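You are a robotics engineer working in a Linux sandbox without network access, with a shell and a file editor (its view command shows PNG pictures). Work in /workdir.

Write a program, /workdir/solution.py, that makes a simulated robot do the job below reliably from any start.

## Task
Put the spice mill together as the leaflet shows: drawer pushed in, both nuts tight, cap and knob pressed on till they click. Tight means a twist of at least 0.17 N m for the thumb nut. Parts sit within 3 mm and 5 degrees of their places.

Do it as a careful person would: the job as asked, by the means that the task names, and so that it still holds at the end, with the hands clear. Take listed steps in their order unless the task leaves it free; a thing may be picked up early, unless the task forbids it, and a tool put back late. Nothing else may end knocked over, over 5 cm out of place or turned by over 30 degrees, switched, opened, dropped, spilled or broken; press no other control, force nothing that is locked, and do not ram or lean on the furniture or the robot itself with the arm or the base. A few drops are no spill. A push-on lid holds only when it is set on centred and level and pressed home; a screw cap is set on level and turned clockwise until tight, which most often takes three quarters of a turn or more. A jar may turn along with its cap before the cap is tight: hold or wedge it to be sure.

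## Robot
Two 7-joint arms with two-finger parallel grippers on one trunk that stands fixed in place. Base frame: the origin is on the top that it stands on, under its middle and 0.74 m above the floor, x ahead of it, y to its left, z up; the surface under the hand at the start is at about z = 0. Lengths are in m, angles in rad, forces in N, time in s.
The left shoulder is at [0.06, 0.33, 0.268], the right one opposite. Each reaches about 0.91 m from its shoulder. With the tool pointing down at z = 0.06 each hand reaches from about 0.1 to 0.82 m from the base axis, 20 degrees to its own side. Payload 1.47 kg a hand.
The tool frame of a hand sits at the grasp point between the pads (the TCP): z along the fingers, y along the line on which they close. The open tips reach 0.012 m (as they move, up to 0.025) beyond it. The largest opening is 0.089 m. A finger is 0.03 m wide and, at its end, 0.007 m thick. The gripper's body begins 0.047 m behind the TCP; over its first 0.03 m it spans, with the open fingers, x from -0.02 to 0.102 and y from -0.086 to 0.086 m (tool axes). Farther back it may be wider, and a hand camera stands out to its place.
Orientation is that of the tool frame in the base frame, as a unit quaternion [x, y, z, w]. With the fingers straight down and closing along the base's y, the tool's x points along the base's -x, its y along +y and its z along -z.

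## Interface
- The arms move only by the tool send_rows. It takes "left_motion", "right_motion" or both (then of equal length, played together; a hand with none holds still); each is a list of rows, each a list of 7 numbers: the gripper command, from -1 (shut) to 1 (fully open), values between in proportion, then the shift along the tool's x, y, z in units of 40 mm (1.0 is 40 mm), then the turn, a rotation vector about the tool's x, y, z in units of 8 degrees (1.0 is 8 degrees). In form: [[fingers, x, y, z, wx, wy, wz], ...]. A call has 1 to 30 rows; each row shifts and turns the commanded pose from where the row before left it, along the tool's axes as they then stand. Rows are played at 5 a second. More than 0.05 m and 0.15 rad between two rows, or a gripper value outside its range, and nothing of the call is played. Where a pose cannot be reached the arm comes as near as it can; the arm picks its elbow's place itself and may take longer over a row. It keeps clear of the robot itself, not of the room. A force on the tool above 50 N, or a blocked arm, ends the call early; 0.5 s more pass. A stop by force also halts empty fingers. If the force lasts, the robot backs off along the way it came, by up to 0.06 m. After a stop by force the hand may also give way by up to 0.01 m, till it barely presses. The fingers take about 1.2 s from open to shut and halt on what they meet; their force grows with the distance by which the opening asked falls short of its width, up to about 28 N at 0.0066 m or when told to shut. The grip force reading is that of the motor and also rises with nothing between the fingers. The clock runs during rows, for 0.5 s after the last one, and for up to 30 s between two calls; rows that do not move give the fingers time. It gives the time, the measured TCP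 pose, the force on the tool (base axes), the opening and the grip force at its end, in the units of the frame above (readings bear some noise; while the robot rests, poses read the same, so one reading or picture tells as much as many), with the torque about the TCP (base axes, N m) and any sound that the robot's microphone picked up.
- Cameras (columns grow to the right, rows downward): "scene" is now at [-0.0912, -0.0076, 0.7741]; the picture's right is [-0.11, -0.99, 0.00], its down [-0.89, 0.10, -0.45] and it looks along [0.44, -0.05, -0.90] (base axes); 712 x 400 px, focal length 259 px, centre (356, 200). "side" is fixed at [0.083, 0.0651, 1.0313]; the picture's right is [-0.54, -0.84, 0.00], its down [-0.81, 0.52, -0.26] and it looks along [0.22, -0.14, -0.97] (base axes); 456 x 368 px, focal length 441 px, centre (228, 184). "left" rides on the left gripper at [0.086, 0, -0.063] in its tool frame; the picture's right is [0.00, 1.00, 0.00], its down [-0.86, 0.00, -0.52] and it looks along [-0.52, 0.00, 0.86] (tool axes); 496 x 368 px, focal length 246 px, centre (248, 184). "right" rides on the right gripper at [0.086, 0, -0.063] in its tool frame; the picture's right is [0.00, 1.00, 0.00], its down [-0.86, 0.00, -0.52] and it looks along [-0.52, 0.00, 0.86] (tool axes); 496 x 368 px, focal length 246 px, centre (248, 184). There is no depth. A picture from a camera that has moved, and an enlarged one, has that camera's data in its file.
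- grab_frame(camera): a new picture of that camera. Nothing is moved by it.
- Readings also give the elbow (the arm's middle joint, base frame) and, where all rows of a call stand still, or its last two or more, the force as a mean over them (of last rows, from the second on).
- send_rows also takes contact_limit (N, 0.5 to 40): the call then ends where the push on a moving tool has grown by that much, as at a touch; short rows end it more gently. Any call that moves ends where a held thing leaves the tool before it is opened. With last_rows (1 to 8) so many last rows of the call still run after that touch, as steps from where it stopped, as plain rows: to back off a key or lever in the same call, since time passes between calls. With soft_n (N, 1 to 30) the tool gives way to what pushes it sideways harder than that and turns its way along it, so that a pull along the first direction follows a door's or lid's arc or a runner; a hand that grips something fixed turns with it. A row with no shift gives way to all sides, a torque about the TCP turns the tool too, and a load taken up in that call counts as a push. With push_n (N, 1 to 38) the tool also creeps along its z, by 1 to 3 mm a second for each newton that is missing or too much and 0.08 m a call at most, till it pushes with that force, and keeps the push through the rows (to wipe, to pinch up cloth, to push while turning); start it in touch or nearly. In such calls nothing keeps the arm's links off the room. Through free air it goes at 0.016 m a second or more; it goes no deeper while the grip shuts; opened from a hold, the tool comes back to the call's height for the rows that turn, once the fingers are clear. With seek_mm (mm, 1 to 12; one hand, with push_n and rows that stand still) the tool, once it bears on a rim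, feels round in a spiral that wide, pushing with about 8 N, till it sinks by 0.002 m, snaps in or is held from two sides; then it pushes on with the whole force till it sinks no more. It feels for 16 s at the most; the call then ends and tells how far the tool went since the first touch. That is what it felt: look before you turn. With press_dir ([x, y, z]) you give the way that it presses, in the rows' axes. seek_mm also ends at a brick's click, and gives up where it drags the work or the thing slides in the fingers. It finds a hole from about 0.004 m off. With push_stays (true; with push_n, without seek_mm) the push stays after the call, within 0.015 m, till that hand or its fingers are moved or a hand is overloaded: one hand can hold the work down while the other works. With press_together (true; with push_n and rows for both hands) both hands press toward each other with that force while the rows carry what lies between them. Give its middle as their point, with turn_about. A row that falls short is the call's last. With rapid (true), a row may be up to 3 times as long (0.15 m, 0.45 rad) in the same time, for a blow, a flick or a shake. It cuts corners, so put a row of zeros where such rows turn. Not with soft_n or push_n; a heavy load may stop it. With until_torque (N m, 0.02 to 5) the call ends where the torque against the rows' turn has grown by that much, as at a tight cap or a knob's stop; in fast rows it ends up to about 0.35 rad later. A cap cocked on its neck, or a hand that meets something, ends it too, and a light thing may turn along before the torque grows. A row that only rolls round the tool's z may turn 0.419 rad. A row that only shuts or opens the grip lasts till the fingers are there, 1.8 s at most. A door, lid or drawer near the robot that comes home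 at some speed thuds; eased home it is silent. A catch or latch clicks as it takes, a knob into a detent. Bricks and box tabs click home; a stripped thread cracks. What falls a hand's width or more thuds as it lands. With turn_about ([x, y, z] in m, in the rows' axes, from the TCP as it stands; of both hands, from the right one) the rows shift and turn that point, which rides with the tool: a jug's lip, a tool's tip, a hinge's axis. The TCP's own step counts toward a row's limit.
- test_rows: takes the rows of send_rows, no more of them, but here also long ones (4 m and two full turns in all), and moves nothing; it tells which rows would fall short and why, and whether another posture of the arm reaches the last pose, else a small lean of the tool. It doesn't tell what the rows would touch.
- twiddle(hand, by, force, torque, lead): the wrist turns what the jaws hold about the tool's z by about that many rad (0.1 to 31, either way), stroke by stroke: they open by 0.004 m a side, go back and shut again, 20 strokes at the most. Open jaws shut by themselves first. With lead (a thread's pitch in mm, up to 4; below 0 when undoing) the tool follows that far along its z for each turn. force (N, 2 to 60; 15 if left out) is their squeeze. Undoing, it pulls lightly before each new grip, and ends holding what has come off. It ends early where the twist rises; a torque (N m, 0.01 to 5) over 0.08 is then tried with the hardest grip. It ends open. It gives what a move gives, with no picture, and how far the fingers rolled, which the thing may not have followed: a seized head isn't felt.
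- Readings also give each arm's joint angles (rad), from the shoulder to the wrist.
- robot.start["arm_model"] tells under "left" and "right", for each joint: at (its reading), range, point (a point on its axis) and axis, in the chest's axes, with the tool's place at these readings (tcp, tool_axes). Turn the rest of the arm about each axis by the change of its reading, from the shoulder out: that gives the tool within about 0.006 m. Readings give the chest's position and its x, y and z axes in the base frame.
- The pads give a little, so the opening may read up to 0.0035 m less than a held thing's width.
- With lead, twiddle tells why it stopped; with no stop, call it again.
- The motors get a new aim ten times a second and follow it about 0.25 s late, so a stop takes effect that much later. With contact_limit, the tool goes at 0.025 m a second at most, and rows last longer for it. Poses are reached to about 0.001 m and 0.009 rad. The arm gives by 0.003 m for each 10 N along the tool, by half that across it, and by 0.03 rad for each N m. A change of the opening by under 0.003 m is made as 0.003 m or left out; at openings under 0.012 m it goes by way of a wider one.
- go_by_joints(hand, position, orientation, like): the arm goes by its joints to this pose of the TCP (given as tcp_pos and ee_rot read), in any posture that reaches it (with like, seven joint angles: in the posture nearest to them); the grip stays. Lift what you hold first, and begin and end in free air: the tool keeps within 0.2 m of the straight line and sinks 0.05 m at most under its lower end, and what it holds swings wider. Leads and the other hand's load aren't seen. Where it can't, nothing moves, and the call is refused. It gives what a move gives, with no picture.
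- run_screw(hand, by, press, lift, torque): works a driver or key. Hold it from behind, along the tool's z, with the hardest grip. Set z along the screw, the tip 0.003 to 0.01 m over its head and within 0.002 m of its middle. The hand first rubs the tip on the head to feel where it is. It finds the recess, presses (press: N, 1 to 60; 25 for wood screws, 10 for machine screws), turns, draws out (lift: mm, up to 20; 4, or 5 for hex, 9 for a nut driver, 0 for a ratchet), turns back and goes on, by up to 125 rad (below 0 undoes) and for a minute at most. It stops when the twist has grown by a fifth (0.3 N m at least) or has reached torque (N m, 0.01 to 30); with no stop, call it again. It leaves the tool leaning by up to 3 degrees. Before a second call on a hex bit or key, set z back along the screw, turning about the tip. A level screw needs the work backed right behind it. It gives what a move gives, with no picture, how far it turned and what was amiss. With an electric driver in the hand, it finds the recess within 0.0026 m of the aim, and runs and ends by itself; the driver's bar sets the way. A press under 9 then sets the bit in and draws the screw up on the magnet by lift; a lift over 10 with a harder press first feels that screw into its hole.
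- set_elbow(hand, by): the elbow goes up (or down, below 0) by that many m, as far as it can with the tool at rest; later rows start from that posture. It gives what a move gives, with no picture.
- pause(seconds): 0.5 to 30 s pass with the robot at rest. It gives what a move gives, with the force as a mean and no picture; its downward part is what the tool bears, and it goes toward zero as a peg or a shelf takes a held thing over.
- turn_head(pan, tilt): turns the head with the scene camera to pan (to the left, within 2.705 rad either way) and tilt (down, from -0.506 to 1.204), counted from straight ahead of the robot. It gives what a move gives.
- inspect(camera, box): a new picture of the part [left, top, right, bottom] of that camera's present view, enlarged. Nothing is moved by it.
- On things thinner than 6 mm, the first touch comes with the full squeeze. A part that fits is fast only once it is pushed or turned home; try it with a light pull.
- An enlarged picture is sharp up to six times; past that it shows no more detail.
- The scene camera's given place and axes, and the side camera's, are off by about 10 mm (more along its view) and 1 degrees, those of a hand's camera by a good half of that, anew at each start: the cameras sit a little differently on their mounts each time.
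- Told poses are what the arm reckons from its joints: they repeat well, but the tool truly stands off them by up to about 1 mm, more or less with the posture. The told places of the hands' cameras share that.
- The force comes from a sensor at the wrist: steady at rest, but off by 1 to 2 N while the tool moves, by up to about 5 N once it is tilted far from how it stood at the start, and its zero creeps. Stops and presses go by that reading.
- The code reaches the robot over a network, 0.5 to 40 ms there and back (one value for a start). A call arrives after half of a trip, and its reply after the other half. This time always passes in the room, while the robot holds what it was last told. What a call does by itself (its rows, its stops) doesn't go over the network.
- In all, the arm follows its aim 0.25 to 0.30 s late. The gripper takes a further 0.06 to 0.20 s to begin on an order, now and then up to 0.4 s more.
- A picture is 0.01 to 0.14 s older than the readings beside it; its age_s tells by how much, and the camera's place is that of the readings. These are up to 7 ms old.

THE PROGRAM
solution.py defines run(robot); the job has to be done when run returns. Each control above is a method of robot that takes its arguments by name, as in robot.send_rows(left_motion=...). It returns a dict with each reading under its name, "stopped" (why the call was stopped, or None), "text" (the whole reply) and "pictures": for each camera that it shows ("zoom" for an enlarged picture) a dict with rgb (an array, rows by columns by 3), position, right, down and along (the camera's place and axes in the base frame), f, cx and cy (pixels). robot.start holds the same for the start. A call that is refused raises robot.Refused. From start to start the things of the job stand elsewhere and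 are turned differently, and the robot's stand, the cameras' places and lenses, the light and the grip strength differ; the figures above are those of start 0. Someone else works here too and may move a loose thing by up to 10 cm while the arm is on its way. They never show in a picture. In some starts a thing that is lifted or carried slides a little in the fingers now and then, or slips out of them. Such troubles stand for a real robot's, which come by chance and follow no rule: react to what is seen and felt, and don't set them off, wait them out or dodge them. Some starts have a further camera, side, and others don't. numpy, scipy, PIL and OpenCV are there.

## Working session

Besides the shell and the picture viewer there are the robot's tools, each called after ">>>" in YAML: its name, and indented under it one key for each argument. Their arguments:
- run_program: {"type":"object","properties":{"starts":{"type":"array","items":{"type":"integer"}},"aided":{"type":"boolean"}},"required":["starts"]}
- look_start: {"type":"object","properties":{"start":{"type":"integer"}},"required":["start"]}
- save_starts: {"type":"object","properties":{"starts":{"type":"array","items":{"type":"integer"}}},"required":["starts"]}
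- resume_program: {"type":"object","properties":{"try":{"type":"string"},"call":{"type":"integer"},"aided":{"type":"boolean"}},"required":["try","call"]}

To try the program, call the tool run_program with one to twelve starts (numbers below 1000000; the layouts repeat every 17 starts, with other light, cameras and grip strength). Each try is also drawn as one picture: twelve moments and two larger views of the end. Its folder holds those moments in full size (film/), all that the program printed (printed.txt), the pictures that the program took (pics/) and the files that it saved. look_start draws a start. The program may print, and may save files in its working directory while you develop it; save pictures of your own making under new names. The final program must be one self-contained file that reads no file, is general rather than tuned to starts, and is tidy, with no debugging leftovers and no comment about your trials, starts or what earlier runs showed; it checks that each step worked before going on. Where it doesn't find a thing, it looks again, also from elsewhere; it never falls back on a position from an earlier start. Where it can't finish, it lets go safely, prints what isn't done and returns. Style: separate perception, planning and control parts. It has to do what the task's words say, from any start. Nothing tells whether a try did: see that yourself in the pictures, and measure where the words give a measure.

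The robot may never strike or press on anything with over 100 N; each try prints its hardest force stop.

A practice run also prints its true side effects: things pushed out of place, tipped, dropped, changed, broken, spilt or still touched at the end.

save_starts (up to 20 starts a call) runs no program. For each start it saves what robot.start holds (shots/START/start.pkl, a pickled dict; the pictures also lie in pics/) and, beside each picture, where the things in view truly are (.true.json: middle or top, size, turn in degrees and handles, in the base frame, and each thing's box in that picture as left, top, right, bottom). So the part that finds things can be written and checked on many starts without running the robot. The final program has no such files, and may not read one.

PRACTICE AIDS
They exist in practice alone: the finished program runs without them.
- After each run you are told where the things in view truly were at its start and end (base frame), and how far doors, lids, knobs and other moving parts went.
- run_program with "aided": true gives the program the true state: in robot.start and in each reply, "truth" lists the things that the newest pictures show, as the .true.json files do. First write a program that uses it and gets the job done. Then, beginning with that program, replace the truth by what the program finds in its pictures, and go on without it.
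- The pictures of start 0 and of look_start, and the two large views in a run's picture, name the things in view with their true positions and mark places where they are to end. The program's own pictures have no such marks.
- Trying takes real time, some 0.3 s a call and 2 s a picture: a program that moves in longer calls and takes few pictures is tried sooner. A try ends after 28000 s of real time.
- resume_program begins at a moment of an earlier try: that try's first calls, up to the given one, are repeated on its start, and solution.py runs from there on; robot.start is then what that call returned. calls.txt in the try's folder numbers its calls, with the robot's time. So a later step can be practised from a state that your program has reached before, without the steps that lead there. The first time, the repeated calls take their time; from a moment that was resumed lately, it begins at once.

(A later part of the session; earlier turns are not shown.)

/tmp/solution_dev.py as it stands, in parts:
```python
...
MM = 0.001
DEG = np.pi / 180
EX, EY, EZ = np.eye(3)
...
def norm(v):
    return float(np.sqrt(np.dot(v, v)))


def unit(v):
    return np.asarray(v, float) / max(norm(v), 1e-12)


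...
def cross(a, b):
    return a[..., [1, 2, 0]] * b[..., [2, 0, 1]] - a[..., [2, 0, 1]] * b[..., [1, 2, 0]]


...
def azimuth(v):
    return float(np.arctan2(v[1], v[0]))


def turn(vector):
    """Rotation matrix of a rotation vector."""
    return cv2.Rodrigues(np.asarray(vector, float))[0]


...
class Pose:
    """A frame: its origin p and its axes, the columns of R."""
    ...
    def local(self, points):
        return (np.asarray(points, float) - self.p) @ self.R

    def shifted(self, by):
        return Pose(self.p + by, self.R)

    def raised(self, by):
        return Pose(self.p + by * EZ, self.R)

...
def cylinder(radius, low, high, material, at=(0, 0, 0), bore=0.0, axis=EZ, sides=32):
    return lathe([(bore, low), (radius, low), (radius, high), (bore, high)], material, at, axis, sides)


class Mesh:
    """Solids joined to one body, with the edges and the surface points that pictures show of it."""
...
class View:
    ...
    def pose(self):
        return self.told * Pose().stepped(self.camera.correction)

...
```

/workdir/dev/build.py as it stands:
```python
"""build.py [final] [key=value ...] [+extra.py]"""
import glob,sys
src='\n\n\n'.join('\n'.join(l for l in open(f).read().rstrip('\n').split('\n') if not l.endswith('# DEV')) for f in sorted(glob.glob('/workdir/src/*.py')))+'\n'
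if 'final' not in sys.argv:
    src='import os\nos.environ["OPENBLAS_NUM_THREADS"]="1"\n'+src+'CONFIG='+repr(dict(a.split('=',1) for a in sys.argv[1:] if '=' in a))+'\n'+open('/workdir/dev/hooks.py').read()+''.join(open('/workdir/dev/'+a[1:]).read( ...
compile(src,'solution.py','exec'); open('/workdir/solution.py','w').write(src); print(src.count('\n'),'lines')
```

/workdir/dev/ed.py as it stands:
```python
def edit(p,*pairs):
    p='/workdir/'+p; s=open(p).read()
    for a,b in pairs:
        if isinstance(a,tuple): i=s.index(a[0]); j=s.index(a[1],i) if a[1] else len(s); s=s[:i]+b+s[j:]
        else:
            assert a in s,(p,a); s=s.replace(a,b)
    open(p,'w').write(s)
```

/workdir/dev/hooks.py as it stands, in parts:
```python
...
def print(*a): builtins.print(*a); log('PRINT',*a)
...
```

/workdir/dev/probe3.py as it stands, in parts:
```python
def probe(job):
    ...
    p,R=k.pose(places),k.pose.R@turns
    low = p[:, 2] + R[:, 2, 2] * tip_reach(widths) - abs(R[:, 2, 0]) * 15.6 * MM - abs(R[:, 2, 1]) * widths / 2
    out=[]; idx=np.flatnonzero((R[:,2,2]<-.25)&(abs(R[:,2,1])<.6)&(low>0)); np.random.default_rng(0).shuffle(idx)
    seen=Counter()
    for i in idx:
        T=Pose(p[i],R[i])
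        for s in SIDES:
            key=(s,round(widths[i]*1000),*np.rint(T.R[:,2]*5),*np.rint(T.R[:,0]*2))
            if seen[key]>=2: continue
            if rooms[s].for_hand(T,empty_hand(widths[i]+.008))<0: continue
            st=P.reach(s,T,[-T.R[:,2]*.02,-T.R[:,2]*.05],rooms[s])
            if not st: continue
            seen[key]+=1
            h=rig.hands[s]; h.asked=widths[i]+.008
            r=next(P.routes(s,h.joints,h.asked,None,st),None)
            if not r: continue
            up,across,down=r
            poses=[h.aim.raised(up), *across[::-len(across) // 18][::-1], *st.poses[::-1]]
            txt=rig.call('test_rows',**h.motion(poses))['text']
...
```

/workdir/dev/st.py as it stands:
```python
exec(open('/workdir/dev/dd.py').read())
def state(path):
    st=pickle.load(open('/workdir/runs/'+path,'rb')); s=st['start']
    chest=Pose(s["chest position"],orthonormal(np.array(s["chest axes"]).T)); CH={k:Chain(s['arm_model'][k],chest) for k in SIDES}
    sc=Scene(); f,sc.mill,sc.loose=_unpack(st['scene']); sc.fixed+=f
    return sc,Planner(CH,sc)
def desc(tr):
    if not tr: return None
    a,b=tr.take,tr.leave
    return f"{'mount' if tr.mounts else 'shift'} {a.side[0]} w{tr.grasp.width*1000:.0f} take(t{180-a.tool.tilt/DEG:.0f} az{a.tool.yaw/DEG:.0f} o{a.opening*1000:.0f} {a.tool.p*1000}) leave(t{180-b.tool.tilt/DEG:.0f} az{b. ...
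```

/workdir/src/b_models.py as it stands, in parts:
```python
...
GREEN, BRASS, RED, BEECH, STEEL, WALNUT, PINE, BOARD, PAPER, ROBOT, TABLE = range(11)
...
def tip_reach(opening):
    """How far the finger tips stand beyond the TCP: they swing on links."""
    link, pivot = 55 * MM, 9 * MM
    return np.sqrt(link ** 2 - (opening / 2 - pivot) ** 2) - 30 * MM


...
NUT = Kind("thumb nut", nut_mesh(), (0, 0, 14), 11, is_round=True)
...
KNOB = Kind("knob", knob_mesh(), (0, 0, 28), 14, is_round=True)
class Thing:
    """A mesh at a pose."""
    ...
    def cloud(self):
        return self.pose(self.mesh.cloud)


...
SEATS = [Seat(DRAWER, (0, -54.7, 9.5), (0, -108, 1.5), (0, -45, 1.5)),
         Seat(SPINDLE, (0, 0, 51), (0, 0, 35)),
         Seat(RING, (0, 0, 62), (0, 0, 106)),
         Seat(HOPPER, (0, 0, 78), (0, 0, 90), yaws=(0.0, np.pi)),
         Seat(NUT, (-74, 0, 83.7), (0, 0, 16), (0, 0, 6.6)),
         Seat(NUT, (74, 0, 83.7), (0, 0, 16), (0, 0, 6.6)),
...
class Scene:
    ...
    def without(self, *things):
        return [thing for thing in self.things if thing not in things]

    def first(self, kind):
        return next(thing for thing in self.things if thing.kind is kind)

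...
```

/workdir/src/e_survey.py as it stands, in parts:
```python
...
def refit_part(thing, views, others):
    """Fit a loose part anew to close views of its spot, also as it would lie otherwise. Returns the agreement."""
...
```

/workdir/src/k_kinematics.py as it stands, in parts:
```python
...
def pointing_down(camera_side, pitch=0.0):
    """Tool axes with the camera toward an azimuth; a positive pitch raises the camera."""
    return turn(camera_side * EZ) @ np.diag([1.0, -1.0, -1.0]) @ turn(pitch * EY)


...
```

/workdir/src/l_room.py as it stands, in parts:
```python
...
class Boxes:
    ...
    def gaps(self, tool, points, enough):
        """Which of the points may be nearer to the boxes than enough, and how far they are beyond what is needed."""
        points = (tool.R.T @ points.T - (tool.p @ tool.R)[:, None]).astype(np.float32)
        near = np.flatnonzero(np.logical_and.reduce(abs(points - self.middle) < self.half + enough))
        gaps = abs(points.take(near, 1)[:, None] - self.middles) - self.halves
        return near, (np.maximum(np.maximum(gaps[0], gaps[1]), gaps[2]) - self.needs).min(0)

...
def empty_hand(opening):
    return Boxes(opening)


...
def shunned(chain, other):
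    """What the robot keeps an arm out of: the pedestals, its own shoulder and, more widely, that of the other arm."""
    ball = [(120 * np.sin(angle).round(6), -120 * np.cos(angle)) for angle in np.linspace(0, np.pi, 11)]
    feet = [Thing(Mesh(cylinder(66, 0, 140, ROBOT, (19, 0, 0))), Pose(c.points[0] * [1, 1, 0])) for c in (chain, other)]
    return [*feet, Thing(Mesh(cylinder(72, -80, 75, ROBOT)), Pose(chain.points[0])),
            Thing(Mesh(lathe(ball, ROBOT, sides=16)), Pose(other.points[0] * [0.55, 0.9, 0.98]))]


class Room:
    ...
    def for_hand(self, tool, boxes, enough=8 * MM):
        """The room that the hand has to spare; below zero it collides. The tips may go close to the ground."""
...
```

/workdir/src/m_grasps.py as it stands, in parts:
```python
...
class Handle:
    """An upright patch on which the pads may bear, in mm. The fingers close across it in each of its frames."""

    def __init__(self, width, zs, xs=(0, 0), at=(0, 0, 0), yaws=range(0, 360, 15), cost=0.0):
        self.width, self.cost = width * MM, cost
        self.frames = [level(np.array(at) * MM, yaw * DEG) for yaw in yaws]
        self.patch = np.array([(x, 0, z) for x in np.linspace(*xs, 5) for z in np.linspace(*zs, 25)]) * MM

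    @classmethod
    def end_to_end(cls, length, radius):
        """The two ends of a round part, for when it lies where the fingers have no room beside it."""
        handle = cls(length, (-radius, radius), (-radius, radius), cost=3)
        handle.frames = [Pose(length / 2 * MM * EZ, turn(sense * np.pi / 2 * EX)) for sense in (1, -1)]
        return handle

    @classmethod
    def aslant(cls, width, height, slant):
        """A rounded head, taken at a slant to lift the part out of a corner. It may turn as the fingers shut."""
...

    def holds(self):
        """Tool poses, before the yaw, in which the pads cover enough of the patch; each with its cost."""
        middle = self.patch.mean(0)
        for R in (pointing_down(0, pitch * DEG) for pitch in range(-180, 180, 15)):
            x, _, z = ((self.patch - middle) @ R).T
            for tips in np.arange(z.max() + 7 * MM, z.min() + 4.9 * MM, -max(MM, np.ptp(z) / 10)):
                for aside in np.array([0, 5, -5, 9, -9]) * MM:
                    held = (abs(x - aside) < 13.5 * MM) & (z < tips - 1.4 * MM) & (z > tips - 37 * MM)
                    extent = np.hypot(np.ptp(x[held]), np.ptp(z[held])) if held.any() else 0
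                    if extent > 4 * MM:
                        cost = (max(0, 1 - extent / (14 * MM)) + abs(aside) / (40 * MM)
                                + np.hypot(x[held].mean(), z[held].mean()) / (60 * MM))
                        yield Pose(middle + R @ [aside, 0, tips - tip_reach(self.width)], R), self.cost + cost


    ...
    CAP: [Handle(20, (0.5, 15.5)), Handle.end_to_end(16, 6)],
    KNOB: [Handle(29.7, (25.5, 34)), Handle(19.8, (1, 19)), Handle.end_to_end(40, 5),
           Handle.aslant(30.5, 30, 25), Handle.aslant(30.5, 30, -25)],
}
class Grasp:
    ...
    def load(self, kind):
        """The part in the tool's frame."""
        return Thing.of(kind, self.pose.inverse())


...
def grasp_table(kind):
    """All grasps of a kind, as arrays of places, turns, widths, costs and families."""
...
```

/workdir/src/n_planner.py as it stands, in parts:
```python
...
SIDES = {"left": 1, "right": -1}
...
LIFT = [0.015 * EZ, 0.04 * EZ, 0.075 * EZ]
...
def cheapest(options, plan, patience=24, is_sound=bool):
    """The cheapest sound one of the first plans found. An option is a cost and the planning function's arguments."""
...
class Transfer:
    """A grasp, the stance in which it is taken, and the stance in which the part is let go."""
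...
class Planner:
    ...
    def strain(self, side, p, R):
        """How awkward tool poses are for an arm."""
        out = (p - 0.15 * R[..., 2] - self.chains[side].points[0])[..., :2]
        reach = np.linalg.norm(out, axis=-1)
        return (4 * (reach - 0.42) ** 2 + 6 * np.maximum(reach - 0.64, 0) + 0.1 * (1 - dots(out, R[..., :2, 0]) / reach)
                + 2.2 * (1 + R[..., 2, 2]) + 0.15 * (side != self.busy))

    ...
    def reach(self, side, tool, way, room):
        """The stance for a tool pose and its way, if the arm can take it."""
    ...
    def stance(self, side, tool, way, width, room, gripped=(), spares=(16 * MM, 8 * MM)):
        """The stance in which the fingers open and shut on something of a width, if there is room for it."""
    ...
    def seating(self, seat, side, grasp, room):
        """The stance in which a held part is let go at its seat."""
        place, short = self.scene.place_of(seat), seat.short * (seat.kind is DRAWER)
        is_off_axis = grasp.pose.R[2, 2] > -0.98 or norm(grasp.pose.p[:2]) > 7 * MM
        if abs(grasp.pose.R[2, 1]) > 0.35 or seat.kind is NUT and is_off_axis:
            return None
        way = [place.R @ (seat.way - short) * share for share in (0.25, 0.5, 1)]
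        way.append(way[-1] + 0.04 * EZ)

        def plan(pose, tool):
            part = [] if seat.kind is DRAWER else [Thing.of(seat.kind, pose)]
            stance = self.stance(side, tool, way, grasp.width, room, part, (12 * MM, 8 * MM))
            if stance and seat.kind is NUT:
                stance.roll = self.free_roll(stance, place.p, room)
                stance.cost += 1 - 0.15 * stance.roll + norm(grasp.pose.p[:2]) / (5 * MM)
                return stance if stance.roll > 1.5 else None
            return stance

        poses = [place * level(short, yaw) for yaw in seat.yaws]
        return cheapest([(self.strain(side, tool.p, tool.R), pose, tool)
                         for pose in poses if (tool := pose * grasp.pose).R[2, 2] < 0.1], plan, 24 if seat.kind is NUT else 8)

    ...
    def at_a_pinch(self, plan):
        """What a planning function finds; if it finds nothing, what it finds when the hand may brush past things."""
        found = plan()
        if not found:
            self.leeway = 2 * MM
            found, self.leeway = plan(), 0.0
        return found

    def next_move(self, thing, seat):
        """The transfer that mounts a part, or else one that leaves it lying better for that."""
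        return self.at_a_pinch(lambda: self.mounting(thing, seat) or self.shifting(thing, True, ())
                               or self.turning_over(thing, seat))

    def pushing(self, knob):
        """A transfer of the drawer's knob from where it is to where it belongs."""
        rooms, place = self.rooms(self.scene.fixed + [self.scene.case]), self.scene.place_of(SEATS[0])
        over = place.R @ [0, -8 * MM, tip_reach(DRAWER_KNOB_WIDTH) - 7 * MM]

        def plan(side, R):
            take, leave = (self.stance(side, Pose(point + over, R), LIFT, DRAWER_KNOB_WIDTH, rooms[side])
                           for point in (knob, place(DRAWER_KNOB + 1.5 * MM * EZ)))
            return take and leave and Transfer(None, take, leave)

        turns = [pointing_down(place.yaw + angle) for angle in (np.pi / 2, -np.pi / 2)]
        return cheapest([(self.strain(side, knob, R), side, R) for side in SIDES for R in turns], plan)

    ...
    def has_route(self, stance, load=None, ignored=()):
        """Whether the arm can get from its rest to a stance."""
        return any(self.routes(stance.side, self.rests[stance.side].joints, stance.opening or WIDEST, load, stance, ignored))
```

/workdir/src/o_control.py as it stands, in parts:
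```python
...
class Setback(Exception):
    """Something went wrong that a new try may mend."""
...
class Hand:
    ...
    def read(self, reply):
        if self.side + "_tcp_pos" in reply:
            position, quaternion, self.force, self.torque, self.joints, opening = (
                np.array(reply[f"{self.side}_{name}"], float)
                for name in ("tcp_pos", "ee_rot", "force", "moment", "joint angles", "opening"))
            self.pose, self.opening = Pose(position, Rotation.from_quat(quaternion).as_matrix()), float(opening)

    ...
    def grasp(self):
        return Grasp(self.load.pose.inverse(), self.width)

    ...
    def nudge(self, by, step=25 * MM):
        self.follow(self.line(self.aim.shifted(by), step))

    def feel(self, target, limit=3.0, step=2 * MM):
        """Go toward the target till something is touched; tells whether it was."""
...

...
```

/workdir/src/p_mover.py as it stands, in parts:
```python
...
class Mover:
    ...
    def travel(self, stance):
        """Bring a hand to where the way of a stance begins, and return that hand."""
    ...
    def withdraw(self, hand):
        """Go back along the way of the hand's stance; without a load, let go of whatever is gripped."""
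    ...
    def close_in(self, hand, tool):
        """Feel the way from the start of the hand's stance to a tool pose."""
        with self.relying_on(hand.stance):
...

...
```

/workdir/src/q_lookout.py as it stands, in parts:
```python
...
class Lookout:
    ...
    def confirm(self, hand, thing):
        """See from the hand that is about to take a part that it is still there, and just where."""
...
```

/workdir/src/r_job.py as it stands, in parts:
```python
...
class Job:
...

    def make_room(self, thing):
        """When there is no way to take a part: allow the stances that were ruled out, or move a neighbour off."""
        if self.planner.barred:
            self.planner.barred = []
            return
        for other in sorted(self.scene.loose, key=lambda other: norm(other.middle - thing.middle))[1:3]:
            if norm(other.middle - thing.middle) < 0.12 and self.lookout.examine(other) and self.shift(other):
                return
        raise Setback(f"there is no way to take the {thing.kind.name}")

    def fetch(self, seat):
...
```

```bash
cd /workdir && cat > /tmp/a.py <<'E'
exec(open('/workdir/dev/st.py').read())
sc,P=state('043_start3/state0764.pkl'); k=sc.first(KNOB)
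th,views,others=load('/workdir/runs/043_start3/d0778_part.pkl'); refit_part(th,views,others); k.pose=th.pose
places,turns,widths,costs,fam=grasp_table(KNOB)
rooms=P.rooms(sc.without(k))
p,R=k.pose(places),k.pose.R@turns
low = p[:, 2] + R[:, 2, 2] * tip_reach(widths) - abs(R[:, 2, 0]) * 15.6 * MM - abs(R[:, 2, 1]) * widths / 2
out=[]
for i in np.flatnonzero((R[:,2,2]<-.38)&(abs(R[:,2,1])<.5)&(low>0)&(abs(turns[:,2,1])>.3)&(widths<.035)):
    T=Pose(p[i],R[i]); B=empty_hand(widths[i]+.008)
    g=rooms['left'].for_hand(T,B)
    out.append((g,i))
out.sort(reverse=True)
for g,i in out[:25]:
    T=Pose(p[i],R[i]); B=empty_hand(widths[i]+.008); up=unit(EZ-T.R[2,1]*T.R[:,1]); way=[up*l for l in(.015,.04,.075)]
    near,gp=B.gaps(T,rooms['left'].points,.008); w=rooms['left'].points[near[np.argmin(gp)]]
    print(f'{g*1000:.1f}',p[i]*1000,R[i][:,2].round(2).tolist(),R[i][:,1].round(2).tolist(),R[i][:,0].round(1).tolist(),w*1000,T.local(w)*1000,[bool(P.reach(s,T,way,rooms[s])) for s in SIDES],f'c{costs[i]:.1f}')
E
python3 /tmp/a.py; grep -n "def finger_boxes" -A14 src/*.py; grep -n "def frame_things\|class Scene" -A22 src/e_survey.py | head -50
```

```text
-1.6 [ 99.8 232.3  34.3] [-0.67, 0.51, -0.53] [0.41, 0.86, 0.31] [-0.6, 0.0, 0.8] [ 94.5 266.2  30.1] [ 0.2 25.5 23.3] [True, True] c4.9
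-2.4 [ 99.2 232.8  33.8] [-0.67, 0.51, -0.53] [0.41, 0.86, 0.31] [-0.6, 0.0, 0.8] [ 89.6 265.2  34.8] [ 6.9 24.1 22.6] [True, True] c4.8
-3.1 [104.  235.1  32.8] [-0.79, 0.45, -0.42] [0.46, 0.89, 0.08] [-0.4, 0.1, 0.9] [ 94.6 266.2  33.4] [ 8.4 23.3 21.1] [False, True] c4.9
-3.1 [105.7 234.6  29.2] [-0.79, 0.45, -0.42] [0.46, 0.89, 0.08] [-0.4, 0.1, 0.9] [ 94.6 266.2  33.4] [12.4 23.3 21.1] [False, True] c4.8
-3.1 [103.2 235.5  32.4] [-0.79, 0.45, -0.42] [0.46, 0.89, 0.08] [-0.4, 0.1, 0.9] [ 94.6 266.2  33.4] [ 8.4 23.3 20.1] [False, True] c4.8
-3.1 [104.9 235.   28.8] [-0.79, 0.45, -0.42] [0.46, 0.89, 0.08] [-0.4, 0.1, 0.9] [ 94.6 266.2  33.4] [12.4 23.3 20.1] [False, True] c4.7
-3.1 [102.5 236.   32. ] [-0.79, 0.45, -0.42] [0.46, 0.89, 0.08] [-0.4, 0.1, 0.9] [ 94.6 266.2  33.4] [ 8.4 23.3 19.1] [False, True] c4.8
-3.1 [104.1 235.5  28.4] [-0.79, 0.45, -0.42] [0.46, 0.89, 0.08] [-0.4, 0.1, 0.9] [ 94.6 266.2  33.4] [12.4 23.3 19.1] [False, True] c4.7
-3.1 [101.7 236.4  31.6] [-0.79, 0.45, -0.42] [0.46, 0.89, 0.08] [-0.4, 0.1, 0.9] [ 94.6 266.2  33.4] [ 8.4 23.3 18.1] [False, True] c4.8
-3.1 [103.3 235.9  27.9] [-0.79, 0.45, -0.42] [0.46, 0.89, 0.08] [-0.4, 0.1, 0.9] [ 94.6 266.2  33.4] [12.4 23.3 18.1] [False, True] c4.7
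-3.1 [100.9 236.9  31.1] [-0.79, 0.45, -0.42] [0.46, 0.89, 0.08] [-0.4, 0.1, 0.9] [ 94.6 266.2  33.4] [ 8.4 23.3 17.1] [False, True] c4.8
-3.1 [102.5 236.3  27.5] [-0.79, 0.45, -0.42] [0.46, 0.89, 0.08] [-0.4, 0.1, 0.9] [ 94.6 266.2  33.4] [12.4 23.3 17.1] [False, True] c4.7
-3.1 [ 99.6 237.   36.5] [-0.66, 0.4, -0.64] [0.46, 0.89, 0.08] [-0.6, 0.2, 0.8] [ 87.6 265.  140. ] [ 93.   27.5 -47.1] [False, True] c4.9
-3.1 [102.  236.   33.5] [-0.66, 0.4, -0.64] [0.46, 0.89, 0.08] [-0.6, 0.2, 0.8] [ 87.6 265.  140. ] [ 97.   27.5 -47.1] [False, True] c4.8
-3.1 [ 94.2 234.2  36.6] [-0.49, 0.49, -0.72] [0.41, 0.86, 0.31] [-0.8, 0.1, 0.6] [ 89.6 265.2  34.8] [ 6.7 24.1 18.9] [True, True] c4.9
-3.1 [ 93.7 234.7  35.9] [-0.49, 0.49, -0.72] [0.41, 0.86, 0.31] [-0.8, 0.1, 0.6] [ 89.6 265.2  34.8] [ 6.7 24.1 17.9] [True, True] c4.8
-3.5 [101.4 236.4  32.8] [-0.66, 0.4, -0.64] [0.46, 0.89, 0.08] [-0.6, 0.2, 0.8] [ 87.6 265.  140. ] [ 97.   27.5 -48.1] [False, True] c4.7
-3.5 [100.7 236.8  32.2] [-0.66, 0.4, -0.64] [0.46, 0.89, 0.08] [-0.6, 0.2, 0.8] [ 87.6 265.  140. ] [ 97.   27.5 -49.1] [False, True] c4.7
-3.5 [105.5 237.6  31. ] [-0.78, 0.36, -0.51] [0.5, 0.85, -0.15] [-0.4, 0.4, 0.8] [117.4 276.7 132.8] [ 96.   24.  -47.5] [False, True] c4.8
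-3.5 [100.1 237.2  31.6] [-0.66, 0.4, -0.64] [0.46, 0.89, 0.08] [-0.6, 0.2, 0.8] [103.6 269.   31. ] [ 5.  29.7 10.6] [False, True] c4.7
-3.9 [100.1 237.3  30.7] [-0.79, 0.45, -0.42] [0.46, 0.89, 0.08] [-0.4, 0.1, 0.9] [103.6 269.   31. ] [ 2.8 29.7 11.2] [False, True] c4.8
-4.0 [ 99.  237.4  35.9] [-0.66, 0.4, -0.64] [0.46, 0.89, 0.08] [-0.6, 0.2, 0.8] [103.  268.8  33.9] [ 3.6 29.5 11.1] [False, True] c4.8
-4.2 [ 98.3 237.8  35.3] [-0.66, 0.4, -0.64] [0.46, 0.89, 0.08] [-0.6, 0.2, 0.8] [103.  268.8  33.9] [ 3.6 29.5 10.1] [False, True] c4.8
-4.3 [ 97.1 238.4  36. ] [-0.48, 0.32, -0.82] [-0.46, -0.89, -0.08] [0.7, -0.3, -0.6] [103.6 269.   31. ] [ -2.5 -29.7  10.8] [False, True] c4.8
-4.3 [ 78.5 234.9  33.6] [0.76, 0.44, -0.47] [0.42, -0.9, -0.15] [0.5, 0.1, 0.9] [ 72.3 264.8  37.2] [  2.6 -29.9   6.6] [True, False] c4.9
src/b_models.py:103:def finger_boxes(opening):
src/b_models.py-104-    """Pads, plates and backs of the fingers in the tool's frame, as ranges of x, y and z."""
src/b_models.py-105-    y, tip = opening / 2 / MM, tip_reach(opening) / MM
src/b_models.py-106-    return [box for s in (-1, 1) for box in (
src/b_models.py-107-        ((-14.7, 14.7), (s * y, s * (y + 2)), (tip - 38.4, tip - 1.2)),
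src/b_models.py-108-        ((-15.6, 15.6), (s * (y + 2), s * (y + 7)), (tip - 40.4, tip - 0.1)),
src/b_models.py-109-        ((-7.5, 7.5), (s * (y + 7), s * (y + 13.9)), (tip - 40.4, tip - 10)))]
src/b_models.py-110-
src/b_models.py-111-
src/b_models.py-112-def finger_mesh(opening):
src/b_models.py-113-    plates = [prism(rounded(xs, zs, 2.9), -max(ys), -min(ys), ROBOT) for xs, ys, zs in finger_boxes(opening)]
src/b_models.py-114-    mesh = Mesh(*((points @ turn(np.pi / 2 * EX).T, *rest) for points, *rest in plates))
src/b_models.py-115-    mesh.creases[:] = False
src/b_models.py-116-    return mesh
src/b_models.py-117-
```

```bash
cd /workdir && sed -i 's/st=P.reach(s,T,\[-T.R\[:,2\]\*.02,-T.R\[:,2\]\*.05\],rooms\[s\])/st=P.reach(s,T,[unit(EZ-T.R[2,1]*T.R[:,1])*l for l in (.015,.04,.075)],rooms[s])/; s/if seen\[key\]>=2/if seen[key]>=4/' dev/probe3.py && python3 dev/build.py resume=/workdir/runs/043_start3/state0764.pkl main=probe +probe3.py && grep -c "for l in (.015" solution.py
```

```text
2968 lines
1
```

>>> resume_program:
  try: "043_start3"
  call: 764
  aided: true

```text
start 3: the program ran to its end; ended at 1224 s after 67 calls; force stops 0; side effects: none; picture: runs/048_start3/film.png
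truly, at the start (base frame, m): spice mill case middle [0.38, 0.02, 0.058], turned -90.0 degrees; mill drawer middle [0.223, -0.314, 0.033], turned -117.0 degrees; cone spindle middle [0.461, 0.231, 0.067], turned -165.0 degrees; burr ring middle [0.386, 0.372, 0.024], turned 17.0 degrees; mill hopper middle [0.193, 0.147, 0.038], turned -180.0 degrees; setting wheel middle [0.46, 0.158, 0.016], turned 151.0 degrees; mill crank middle [0.429, -0.258, 0.025], turned -77.0 degrees; thumb nut middle [0.359, -0.17, 0.023], turned 3.0 degrees; thumb nut middle [0.283, 0.046, 0.023], turned 28.0 degrees; spindle cap middle [0.249, -0.019, 0.02], turned -6.0 degrees; crank knob middle [0.082, 0.244, 0.013], turned 93.0 degrees; spice mill board middle [0.33, 0.02, 0.011], turned -90.0 degrees; spice mill leaflet middle [0.61, 0.021, 0.133], turned -91.0 degrees
truly, at the end (base frame, m): spice mill case middle [0.38, 0.02, 0.058], turned -90.0 degrees; mill drawer middle [0.357, 0.021, 0.043], turned -90.0 degrees; mill hopper middle [0.38, 0.021, 0.116], turned 90.0 degrees; setting wheel middle [0.38, 0.021, 0.146], turned 132.0 degrees; mill crank middle [0.38, -0.02, 0.161], turned -90.0 degrees; thumb nut middle [0.38, 0.094, 0.107], turned 75.0 degrees; thumb nut middle [0.38, -0.054, 0.107], turned -114.0 degrees; spindle cap middle [0.38, 0.021, 0.17], turned -43.0 degrees; crank knob middle [0.082, 0.244, 0.013], turned 93.0 degrees
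```

```bash
cd /workdir && cat > /tmp/a.py <<'E'
exec(open('/workdir/dev/st.py').read())
out=pickle.load(open('/workdir/runs/048_start3/probe.pkl','rb'))
print(len(out))
for s,w,p,R,n,txt,g,c in sorted(out,key=lambda o:-o[6])[:60]:
    T=Pose(p,R); print(s[0],round(w*1000),p*1000,R[:,2].round(2).tolist(),R[:,0].round(1).tolist(),f'g{g*1000:.1f} n{n}',txt[:200].replace('\n',' ').replace('the arm would meet','').replace('hand would fall short','').split(' and ')[0][:80])
E
python3 /tmp/a.py
```

```text
46
l 30 [ 99.6 231.6  34.8] [-0.67, 0.51, -0.53] [-0.6, 0.0, 0.8] g-1.2 n18 left : row 17, 18 (row 17:  the robot's body; short by 0.003 m
r 30 [ 99.6 231.6  34.8] [-0.67, 0.51, -0.53] [-0.6, 0.0, 0.8] g-1.2 n22 right : row 22 (row 22:  the robot's body; short by 0.015 m
l 30 [ 99.  232.1  34.3] [-0.67, 0.51, -0.53] [-0.6, 0.0, 0.8] g-1.9 n18 left : row 17, 18 (row 17:  the robot's body; short by 0.003 m
r 30 [ 99.  232.1  34.3] [-0.67, 0.51, -0.53] [-0.6, 0.0, 0.8] g-1.9 n22 right : row 22 (row 22:  the robot's body; short by 0.016 m
l 20 [ 55.4 238.3  32.4] [0.83, 0.15, -0.53] [0.6, -0.2, 0.8] g-2.0 n21 left : row 18, 19, 20, 21 (row 18:  the robot's body; short by 0.057 m
l 20 [ 56.5 238.5  31.8] [0.83, 0.15, -0.53] [0.6, -0.2, 0.8] g-2.3 n21 left : row 18, 19, 20, 21 (row 18:  the robot's body; short by 0.062 m
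l 30 [ 94.  233.5  37.1] [-0.49, 0.49, -0.72] [-0.8, 0.1, 0.6] g-3.2 n19 left : row 18, 19 (row 18:  the robot's body; short by 0.015 m
l 30 [ 93.5 234.   36.4] [-0.49, 0.49, -0.72] [-0.8, 0.1, 0.6] g-3.2 n19 left : row 18, 19 (row 18:  the robot's body; short by 0.016 m
r 30 [102.3 235.3  32.5] [-0.79, 0.44, -0.42] [-0.4, 0.1, 0.9] g-3.5 n21 right : row 19, 20, 21 (row 19:  the robot's body; short by 0.025 m
r 30 [100.7 236.1  31.7] [-0.79, 0.44, -0.42] [-0.4, 0.1, 0.9] g-3.5 n21 right : row 19, 20, 21 (row 19:  the robot's body; short by 0.031 m
r 30 [101.5 235.7  32.1] [-0.79, 0.44, -0.42] [-0.4, 0.1, 0.9] g-3.5 n21 right : row 19, 20, 21 (row 19:  the robot's body; short by 0.028 m
r 30 [ 99.9 236.6  31.2] [-0.79, 0.44, -0.42] [-0.4, 0.1, 0.9] g-3.5 n21 right : row 19, 20, 21 (row 19:  the robot's body; short by 0.032 m
l 30 [ 80.5 235.5  32.6] [0.77, 0.44, -0.47] [0.5, 0.1, 0.9] g-3.8 n22 left : row 20, 21, 22 (row 20:  the robot's body; short by 0.026 m
l 30 [ 78.2 234.2  34. ] [0.77, 0.44, -0.47] [0.5, 0.1, 0.9] g-3.8 n22 left : row 20, 21, 22 (row 20:  the robot's body; short by 0.023 m
l 30 [104.1 238.2  34.3] [-0.75, 0.16, -0.64] [-0.7, -0.2, 0.7] g-5.1 n18 left : row 17, 18 (row 17:  the robot's body; short by 0.026 m
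r 30 [104.1 238.2  34.3] [-0.75, 0.16, -0.64] [-0.7, -0.2, 0.7] g-5.1 n22 right : row 21, 22 (row 21:  the robot's body; short by 0.023 m
l 30 [101.4 237.4  37.2] [-0.75, 0.16, -0.64] [-0.7, -0.2, 0.7] g-5.7 n18 left : row 17, 18 (row 17:  the robot's body; short by 0.025 m
r 30 [101.4 237.4  37.2] [-0.75, 0.16, -0.64] [-0.7, -0.2, 0.7] g-5.7 n22 right : row 21, 22 (row 21:  the robot's body; short by 0.023 m
l 30 [ 85.2 237.3  34.8] [0.61, 0.4, -0.68] [0.7, 0.2, 0.7] g-5.9 n21 left : row 17, 19, 20, 21 (row 17:  the robot's body; short by 0.009 m
l 30 [ 84.6 236.9  35.5] [0.61, 0.4, -0.68] [0.7, 0.2, 0.7] g-5.9 n21 left : row 17, 19, 20, 21 (row 17:  the robot's body; short by 0.008 m
l 30 [ 84.  236.5  36.2] [0.61, 0.4, -0.68] [0.7, 0.2, 0.7] g-5.9 n21 left : row 17, 19, 20, 21 (row 17:  the robot's body; short by 0.008 m
l 30 [ 83.4 236.1  36.9] [0.61, 0.4, -0.68] [0.7, 0.2, 0.7] g-5.9 n21 left : row 17, 19, 20, 21 (row 17:  the robot's body; short by 0.007 m
l 30 [ 99.2 237.9  35.3] [-0.75, 0.16, -0.64] [-0.7, -0.2, 0.7] g-6.3 n18 left : row 17, 18 (row 17:  the robot's body; short by 0.028 m
r 30 [ 99.2 237.9  35.3] [-0.75, 0.16, -0.64] [-0.7, -0.2, 0.7] g-6.3 n22 right : row 21, 22 (row 21:  the robot's body; short by 0.026 m
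l 30 [ 98.4 238.   34.7] [-0.75, 0.16, -0.64] [-0.7, -0.2, 0.7] g-6.7 n18 left : row 16, 17, 18 (row 16:  the robot's body; short by 0.006 m
r 30 [ 98.4 238.   34.7] [-0.75, 0.16, -0.64] [-0.7, -0.2, 0.7] g-6.7 n22 right : row 21, 22 (row 21:  the robot's body; short by 0.028 m
r 30 [ 97.9 237.6  36.1] [-0.55, 0.21, -0.81] [-0.8, -0.1, 0.5] g-10.4 n23 right : row 19, 22, 23 (row 19:  the other arm; short by 0.04 m
r 30 [ 95.6 237.3  35. ] [-0.04, 0.39, -0.92] [-0.9, -0.4, -0.1] g-11.6 n21 right : row 20, 21 (row 20:  the robot's body; short by 0.016 m
r 30 [ 95.6 237.3  35. ] [-0.04, 0.39, -0.92] [0.9, 0.4, 0.1] g-11.6 n21 right : row 17, 18, 19, 20, 21 (row 17:  the other arm; short by 0.004 m
r 30 [ 94.6 237.1  38.3] [-0.55, 0.21, -0.81] [-0.8, -0.1, 0.5] g-12.7 n23 right : row 19, 20, 21, 22, 23 (row 19:  the other arm; short by 0.046 m
r 30 [ 95.2 236.8  39.1] [-0.55, 0.21, -0.81] [-0.8, -0.1, 0.5] g-12.7 n23 right : row 19, 20, 21, 22, 23 (row 19:  the other arm; short by 0.046 m
r 30 [ 93.5 237.5  36.7] [-0.55, 0.21, -0.81] [-0.8, -0.1, 0.5] g-12.8 n23 right : row 19, 20, 21, 22, 23 (row 19:  the other arm; short by 0.049 m
r 30 [ 99.1 239.1  35.6] [-0.04, 0.39, -0.92] [0.9, 0.4, 0.1] g-13.5 n21 right : row 17, 18, 19, 20, 21 (row 17:  the other arm; short by 0.004 m
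r 30 [ 99.1 239.5  34.7] [-0.04, 0.39, -0.92] [0.9, 0.4, 0.1] g-14.0 n21 right : row 17, 18, 19, 20, 21 (row 17:  the other arm; short by 0.004 m
r 30 [ 88.4 232.6  36.5] [-0.27, 0.26, -0.93] [0.8, 0.5, -0.1] g-14.2 n20 right : row 18, 19, 20 (row 18:  the other arm; short by 0.034 m
r 30 [ 93.9 235.2  37.8] [-0.48, 0.12, -0.87] [0.7, 0.6, -0.3] g-17.6 n23 right : row 22, 23 (row 22:  the robot's body; short by 0.025 m
r 30 [ 93.9 235.2  37.8] [-0.48, 0.12, -0.87] [-0.7, -0.6, 0.3] g-17.6 n23 right : row 22, 23 (row 22:  the robot's body; short by 0.025 m
r 30 [103.6 242.1  34.8] [-0.27, 0.26, -0.93] [0.8, 0.5, -0.1] g-17.8 n20 right : row 19, 20 (row 19:  the robot's body; short by 0.024 m
r 30 [ 93.4 235.3  36.9] [-0.48, 0.12, -0.87] [-0.7, -0.6, 0.3] g-18.4 n23 right : row 22, 23 (row 22:  the robot's body; short by 0.025 m
r 30 [ 93.4 235.3  36.9] [-0.48, 0.12, -0.87] [0.7, 0.6, -0.3] g-18.4 n23 right : row 22, 23 (row 22:  the robot's body; short by 0.026 m
r 30 [ 96.9 237.5  36.4] [-0.48, 0.12, -0.87] [-0.7, -0.6, 0.3] g-19.0 n23 right : row 22, 23 (row 22:  the robot's body; short by 0.026 m
r 30 [ 96.9 237.5  36.4] [-0.48, 0.12, -0.87] [0.7, 0.6, -0.3] g-19.0 n23 right : row 22, 23 (row 22:  the robot's body; short by 0.026 m
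l 30 [101.6 245.3  33.3] [-0.8, -0.29, -0.52] [-0.4, -0.3, 0.8] g-21.3 n19 left : row 15, 16, 17, 18, 19 (row 15:  the robot's body; short by 0.027 m
l 30 [104.1 246.2  34.9] [-0.8, -0.29, -0.52] [-0.4, -0.3, 0.8] g-21.3 n19 left : row 15, 16, 17, 18, 19 (row 15:  the robot's body; short by 0.024 m
l 30 [105.7 247.5  31.5] [-0.8, -0.29, -0.52] [-0.4, -0.3, 0.8] g-21.3 n19 left : row 15, 16, 17, 18, 19 (row 15:  the robot's body; short by 0.023 m
l 30 [104.1 246.9  30.5] [-0.8, -0.29, -0.52] [-0.4, -0.3, 0.8] g-21.6 n19 left : row 15, 16, 17, 18, 19 (row 15:  the robot's body; short by 0.025 m
```

```bash
cd /workdir && grep -n "ROBOT" src/b_models.py src/e_survey.py | head -20; cat > /tmp/a.py <<'E'
exec(open('/workdir/dev/st.py').read())
sc,P=state('043_start3/state0764.pkl')
D=[]
for r in ('044','045'):
    out=pickle.load(open(f'/workdir/runs/{r}_start3/probe.pkl','rb')); out=out[0] if isinstance(out,tuple) else out
    for o in out:
        side,op,p,R,q,n,txt=o[:7]
        if 'other arm' in txt or ('fall short' in txt and 'body' not in txt): continue
        D.append((side,op,Pose(p,R),'fall short' in txt,txt,n))
for r in ('047','048'):
    for s,w,p,R,n,txt,g,c in pickle.load(open(f'/workdir/runs/{r}_start3/probe.pkl','rb')):
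        if 'other arm' not in txt: D.append((s,w+.008,Pose(p,R),'fall short' in txt,txt,n))
print(len(D),sum(d[3] for d in D))
def cl(th): return np.vstack([t.cloud for t in th])
base={s:cl(P.arms[s][-4:]) for s in SIDES}
def gap(d,pts): return min(empty_hand(d[1]).gap(d[2].raised(z),pts,.03) for z in (0,.015,.04))
g0=np.array([gap(d,base[d[0]]) for d in D]); bad=np.array([d[3] for d in D])
print('base: refused but allowed by me',(bad&(g0>=0)).sum(),' allowed but shunned',(~bad&(g0<0)).sum())
for r,h in ((75,25),(79,25),(83,20),(83,25),(83,30),(79,32),(87,25)):
    pts=cl([Thing(Mesh(cylinder(r,0,h,ROBOT)),Pose(np.array([.06,y,0]))) for y in(.33,-.33)])
    g=np.minimum(g0,[gap(d,pts) for d in D]); print(r,h,(bad&(g>=0)).sum(),(~bad&(g<0)).sum(), 'last',g[-55:].max()*1000)
E
python3 /tmp/a.py
```

```text
src/b_models.py:4:GREEN, BRASS, RED, BEECH, STEEL, WALNUT, PINE, BOARD, PAPER, ROBOT, TABLE = range(11)
src/b_models.py:113:    plates = [prism(rounded(xs, zs, 2.9), -max(ys), -min(ys), ROBOT) for xs, ys, zs in finger_boxes(opening)]
src/b_models.py:120:    return Mesh(cylinder(49, 0, 46, ROBOT, sides=12), block((-90, 58), (-32, 32), (46, 108), ROBOT),
src/b_models.py:121:                cylinder(19, 0, 420, ROBOT, (-3, 0, 105), axis=(-0.16, 0, 1), sides=8))
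src/b_models.py:125:    return Mesh(cylinder(64, 0, 10, ROBOT, sides=16), cylinder(47, 10, 200, ROBOT, sides=12))
1198 96
base: refused but allowed by me 3  allowed but shunned 77
75 25 3 77 last 29.999999329447746
79 25 3 77 last 29.999999329447746
83 20 3 77 last 29.999999329447746
83 25 3 77 last 29.999999329447746
83 30 3 78 last 29.999999329447746
79 32 3 77 last 29.999999329447746
87 25 3 77 last 29.999999329447746
```

```bash
cd /workdir && cat > /tmp/e.py <<'E'
exec(open('/workdir/dev/ed.py').read())
edit('src/m_grasps.py',
(('''    @classmethod
    def aslant''','''    def holds(self):'''),''),
(''', Handle.end_to_end(40, 5),
           Handle.aslant(30.5, 30, 25), Handle.aslant(30.5, 30, -25)],''',''', Handle.end_to_end(40, 5)],'''))
edit('src/l_room.py',
('''    feet = [Thing(Mesh(cylinder(66, 0, 140, ROBOT, (19, 0, 0))), Pose(c.points[0] * [1, 1, 0])) for c in (chain, other)]
    return [*feet, Thing(Mesh(cylinder(72, -80, 75, ROBOT)), Pose(chain.points[0])),
''','''    foot = Mesh(cylinder(83, 0, 23, ROBOT), cylinder(66, 0, 140, ROBOT, (19, 0, 0)))
    return [*(Thing(foot, Pose(arm.points[0] * [1, 1, 0])) for arm in (chain, other)),
            Thing(Mesh(cylinder(72, -80, 75, ROBOT)), Pose(chain.points[0])),
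'''))
edit('src/n_planner.py',
('''        is_off_axis = grasp.pose.R[2, 2] > -0.98 or norm(grasp.pose.p[:2]) > 7 * MM
        if abs(grasp.pose.R[2, 1]) > 0.35 or seat.kind is NUT and is_off_axis:
            return None
''','''        if seat.kind is NUT and (grasp.pose.R[2, 2] > -0.98 or norm(grasp.pose.p[:2]) > 7 * MM):
            return None
'''),
('''    def pushing(self, knob):''','''    def rolling(self, thing):
        """A stroke of a shut finger's edge over a round part that lies on its side, toward where there is more room."""
        if not thing.kind.is_round or abs(thing.pose.R[2, 2]) > 0.5:
            return None
        rooms, top = self.rooms(self.scene.without(thing)), thing.cloud[:, 2].max()
        crest = np.r_[thing.cloud[thing.cloud[:, 2] > top - 1.5 * MM, :2].mean(0), top]
        across = 24 * MM * unit(cross(thing.pose.R[:, 2], EZ))
        stroke = max((across, -across), key=lambda by: rooms["left"].tree.query(crest + by)[0])

        def plan(side, R):
            edge = R @ [0, -np.sign(R[2, 1]) * 7 * MM, tip_reach(0)]
            take, leave = (self.stance(side, Pose(point - edge, R), LIFT, 0, rooms[side], (), [0])
                           for point in (crest, crest + stroke))
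            return take and leave and Transfer(None, take, leave)

        turns = [turn(lean * DEG * unit(stroke)) @ pointing_down(azimuth(sense * stroke))
                 for lean in range(-60, 61, 10) for sense in (1, -1)]
        return cheapest([(self.strain(side, crest, R), side, R) for side in SIDES for R in turns], plan,
                        is_sound=lambda transfer: self.has_route(transfer.take))

    def pushing(self, knob):'''))
edit('src/r_job.py',
('''    def make_room(self, thing):
        """When there is no way to take a part: allow the stances that were ruled out, or move a neighbour off."""
        if self.planner.barred:
            self.planner.barred = []
            return
''','''    def roll_out(self, thing):
        """Roll a part under a finger, out of the corner where it lies; tells whether there was a way."""
        transfer = self.planner.at_a_pinch(lambda: self.planner.rolling(thing))
        if transfer:
            hand, stroke = self.mover.travel(transfer.take), transfer.leave.tool.p - transfer.take.tool.p
            self.lookout.confirm(hand, thing)
            self.mover.close_in(hand, transfer.take.tool.raised(4 * MM))
            hand.feel(transfer.take.tool.raised(-3 * MM), 2, MM)
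            hand.nudge(stroke, 2 * MM)
            thing.pose, hand.stance = thing.pose.shifted(stroke / 2), transfer.leave
            self.mover.withdraw(hand)
        return bool(transfer)

    def make_room(self, thing):
        """When there is no way to take a part: move a neighbour off, roll the part out, or allow what was ruled out."""
'''),
('''        raise Setback(f"there is no way to take the {thing.kind.name}")
''','''        if not self.roll_out(thing):
            self.planner.barred = []
            raise Setback(f"there is no way to take the {thing.kind.name}")
'''))
E
python3 /tmp/e.py; sed -n 20,50p src/m_grasps.py | head -8; python3 dev/build.py; cat > /tmp/a.py <<'E'
exec(open('/workdir/dev/st.py').read())
sc,P=state('043_start3/state0764.pkl'); k=sc.first(KNOB)
th,views,others=load('/workdir/runs/043_start3/d0778_part.pkl'); refit_part(th,views,others); k.pose=th.pose
for i in range(4):
    t0=time.time(); tr=P.next_move(k,SEATS[-1]); print(k.middle*1000,desc(tr),time.time()-t0)
    if tr: break
    tr=P.at_a_pinch(lambda:P.rolling(k)); print(tr and (tr.take.side,tr.take.tool.p*1000,tr.take.tool.R.round(2).T.tolist(),tr.cost,tr.take.joints))
    k.pose=k.pose.shifted((tr.leave.tool.p-tr.take.tool.p)/2)
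E
python3 /tmp/a.py
```

```text
        """Tool poses, before the yaw, in which the pads cover enough of the patch; each with its cost."""
        middle = self.patch.mean(0)
        for R in (pointing_down(0, pitch * DEG) for pitch in range(-180, 180, 15)):
            x, _, z = ((self.patch - middle) @ R).T
            for tips in np.arange(z.max() + 7 * MM, z.min() + 4.9 * MM, -max(MM, np.ptp(z) / 10)):
                for aside in np.array([0, 5, -5, 9, -9]) * MM:
                    held = (abs(x - aside) < 13.5 * MM) & (z < tips - 1.4 * MM) & (z > tips - 37 * MM)
                    extent = np.hypot(np.ptp(x[held]), np.ptp(z[held])) if held.any() else 0
2959 lines
[ 80.7 244.   13.7] None 6.669734239578247
('left', array([109.3, 242.2,  49.1]), [[-0.05, -1.0, 0.0], [-0.5, 0.02, 0.87], [-0.87, 0.04, -0.5]], np.float64(2.072327908038826), array([ 0.4, -0.2, -0. ,  2.8,  0.3,  1.6, -1.4]))
[ 80.1 232.1  13.7] None 5.791361570358276
('left', array([108.7, 230.2,  49.1]), [[-0.05, -1.0, 0.0], [-0.5, 0.02, 0.87], [-0.87, 0.04, -0.5]], np.float64(1.7551601384112208), array([ 0.4, -0.2, -0. ,  2.8,  0.3,  1.6, -1.4]))
[ 79.6 220.1  13.7] mount l w30 take(t50 az-164 o38 [ 97.5 214.8  34.2]) leave(t30 az31 o42 [393.8 -53.9 194.3]) c4.6 2.4021449089050293
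```

```bash
cd /workdir && python3 dev/build.py resume=/workdir/runs/043_start3/state0764.pkl tries=4 drift=.9
```

```text
2959 lines
```

>>> resume_program:
  try: "043_start3"
  call: 764
  aided: true

```text
start 3: the program crashed; ended at 1191 s after 14 calls; force stops 0; side effects: none; picture: runs/049_start3/film.png
truly, at the start (base frame, m): spice mill case middle [0.38, 0.02, 0.058], turned -90.0 degrees; mill drawer middle [0.223, -0.314, 0.033], turned -117.0 degrees; cone spindle middle [0.461, 0.231, 0.067], turned -165.0 degrees; burr ring middle [0.386, 0.372, 0.024], turned 17.0 degrees; mill hopper middle [0.193, 0.147, 0.038], turned -180.0 degrees; setting wheel middle [0.46, 0.158, 0.016], turned 151.0 degrees; mill crank middle [0.429, -0.258, 0.025], turned -77.0 degrees; thumb nut middle [0.359, -0.17, 0.023], turned 3.0 degrees; thumb nut middle [0.283, 0.046, 0.023], turned 28.0 degrees; spindle cap middle [0.249, -0.019, 0.02], turned -6.0 degrees; crank knob middle [0.082, 0.244, 0.013], turned 93.0 degrees; spice mill board middle [0.33, 0.02, 0.011], turned -90.0 degrees; spice mill leaflet middle [0.61, 0.021, 0.133], turned -91.0 degrees
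truly, at the end (base frame, m): spice mill case middle [0.38, 0.02, 0.058], turned -90.0 degrees; mill drawer middle [0.357, 0.021, 0.043], turned -90.0 degrees; mill hopper middle [0.38, 0.021, 0.116], turned 90.0 degrees; setting wheel middle [0.38, 0.021, 0.146], turned 132.0 degrees; mill crank middle [0.38, -0.02, 0.161], turned -90.0 degrees; thumb nut middle [0.38, 0.094, 0.107], turned 75.0 degrees; thumb nut middle [0.38, -0.054, 0.107], turned -114.0 degrees; spindle cap middle [0.38, 0.021, 0.17], turned -43.0 degrees; crank knob middle [0.082, 0.244, 0.013], turned 93.0 degrees; spice mill board middle [0.33, 0.02, 0.011], turned -90.0 degrees
Traceback (most recent call last):
  File "solution.py", line 2956, in run
    try: (G[CONFIG['main']](job) if 'main' in CONFIG else job.run())
                                                          ~~~~~~~^^
  File "solution.py", line 2517, in run
    while steps and self.attempt(*steps[0]):
                    ~~~~~~~~~~~~^^^^^^^^^^^
  File "solution.py", line 2941, in _attempt
    r=_at(self,name,*a)
  File "solution.py", line 2529, in attempt
    step(*arguments)
    ~~~~^^^^^^^^^^^^
  File "solution.py", line 2663, in mount
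    hand, stance = self.fetch(seat)
                   ~~~~~~~~~~^^^^^^
  File "solution.py", line 2602, in fetch
    self.make_room(thing)
    ~~~~~~~~~~~~~~^^^^^^^
  File "solution.py", line 2592, in make_room
    if not self.roll_out(thing):
           ~~~~~~~~~~~~~^^^^^^^
  File "solution.py", line 2576, in roll_out
    transfer = self.planner.at_a_pinch(lambda: self.planner.rolling(thing))
  File "solution.py", line 2855, in g
    t0=_time.process_time(); r=f(*a,**k); after(r,_time.process_time()-t0,*a,**k); return r
                                          ~~~~~^^^^^^^^^^^^^^^^^^^^^^^^^^^^^^^^^^
  File "solution.py", line 2918, in <lambda>
    _wrap(Planner,'at_a_pinch',lambda r,dt,self,plan:log('  plan',f'{"mount" if r.mounts else "shift"} w{r.grasp.width*1000:.0f} take({_st(r.take)}) leave({_st(r.leave)}) c{r.cost:.1f}' if r else None,f'{dt:.1f}s'))
                                                                                                         ^^^^^^^^^^^^^
AttributeError: 'NoneType' object has no attribute 'width'
```

```bash
cd /workdir && dev/L 049_start3 "" 220
```

```text
[764 1176] STEP put the knob on cpu 0
[778 1191] examine knob 0.78 at [80.6 243.3 14.2] E[-1.4 -0.7 1.2] tilt 78.8/80 merit 27 3.5s
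[778 1191] plan None 7.5s
[778 1191] Traceback (most recent call last):
 File "solution.py", line 2956, in run
 try: (G[CONFIG['main']](job) if 'main' in CONFIG else job.run())
 ~~~~~~~^^
 File "solution.py", line 2517, in run
 while steps and self.attempt(*steps[0]):
 ~~~~~~~~~~~~^^^^^^^^^^^
 File "solution.py", line 2941, in _attempt
 r=_at(self,name,*a)
 File "solution.py", line 2529, in attempt
 step(*arguments)
 ~~~~^^^^^^^^^^^^
 File "solution.py", line 2663, in mount
 hand, stance = self.fetch(seat)
 ~~~~~~~~~~^^^^^^
 File "solution.py", line 2602, in fetch
 self.make_room(thing)
 ~~~~~~~~~~~~~~^^^^^^^
 File "solution.py", line 2592, in make_room
 if not self.roll_out(thing):
 ~~~~~~~~~~~~~^^^^^^^
 File "solution.py", line 2576, in roll_out
 transfer = self.planner.at_a_pinch(lambda: self.planner.rolling(thing))
 File "solution.py", line 2855, in g
 t0=_time.process_time(); r=f(*a,**k); after(r,_time.process_time()-t0,*a,**k); return r
 ~~~~~^^^^^^^^^^^^^^^^^^^^^^^^^^^^^^^^^^
 File "solution.py", line 2918, in <lambda>
 _wrap(Planner,'at_a_pinch',lambda r,dt,self,plan:log(' plan',f'{"mount" if r.mounts else "shift"} w{r.grasp.width*1000:.0f} take({_st(r.take)}) leave({_st(r.leave)}) c{r.cost:.1f}' if r else None,f'{dt:.1f}s'))
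 ^^^^^^^^^^^^^
AttributeError: 'NoneType' object has no attribute 'width'
```

```bash
cd /workdir && sed -i 's/else "shift"} w{r.grasp.width\*1000:.0f}/else "shift"} w{r.grasp.width*1000 if r.grasp else 0:.0f}/' dev/hooks.py && python3 dev/build.py resume=/workdir/runs/043_start3/state0764.pkl tries=4 drift=.9 && grep -c "if r.grasp else 0" solution.py
```

```text
2959 lines
1
```

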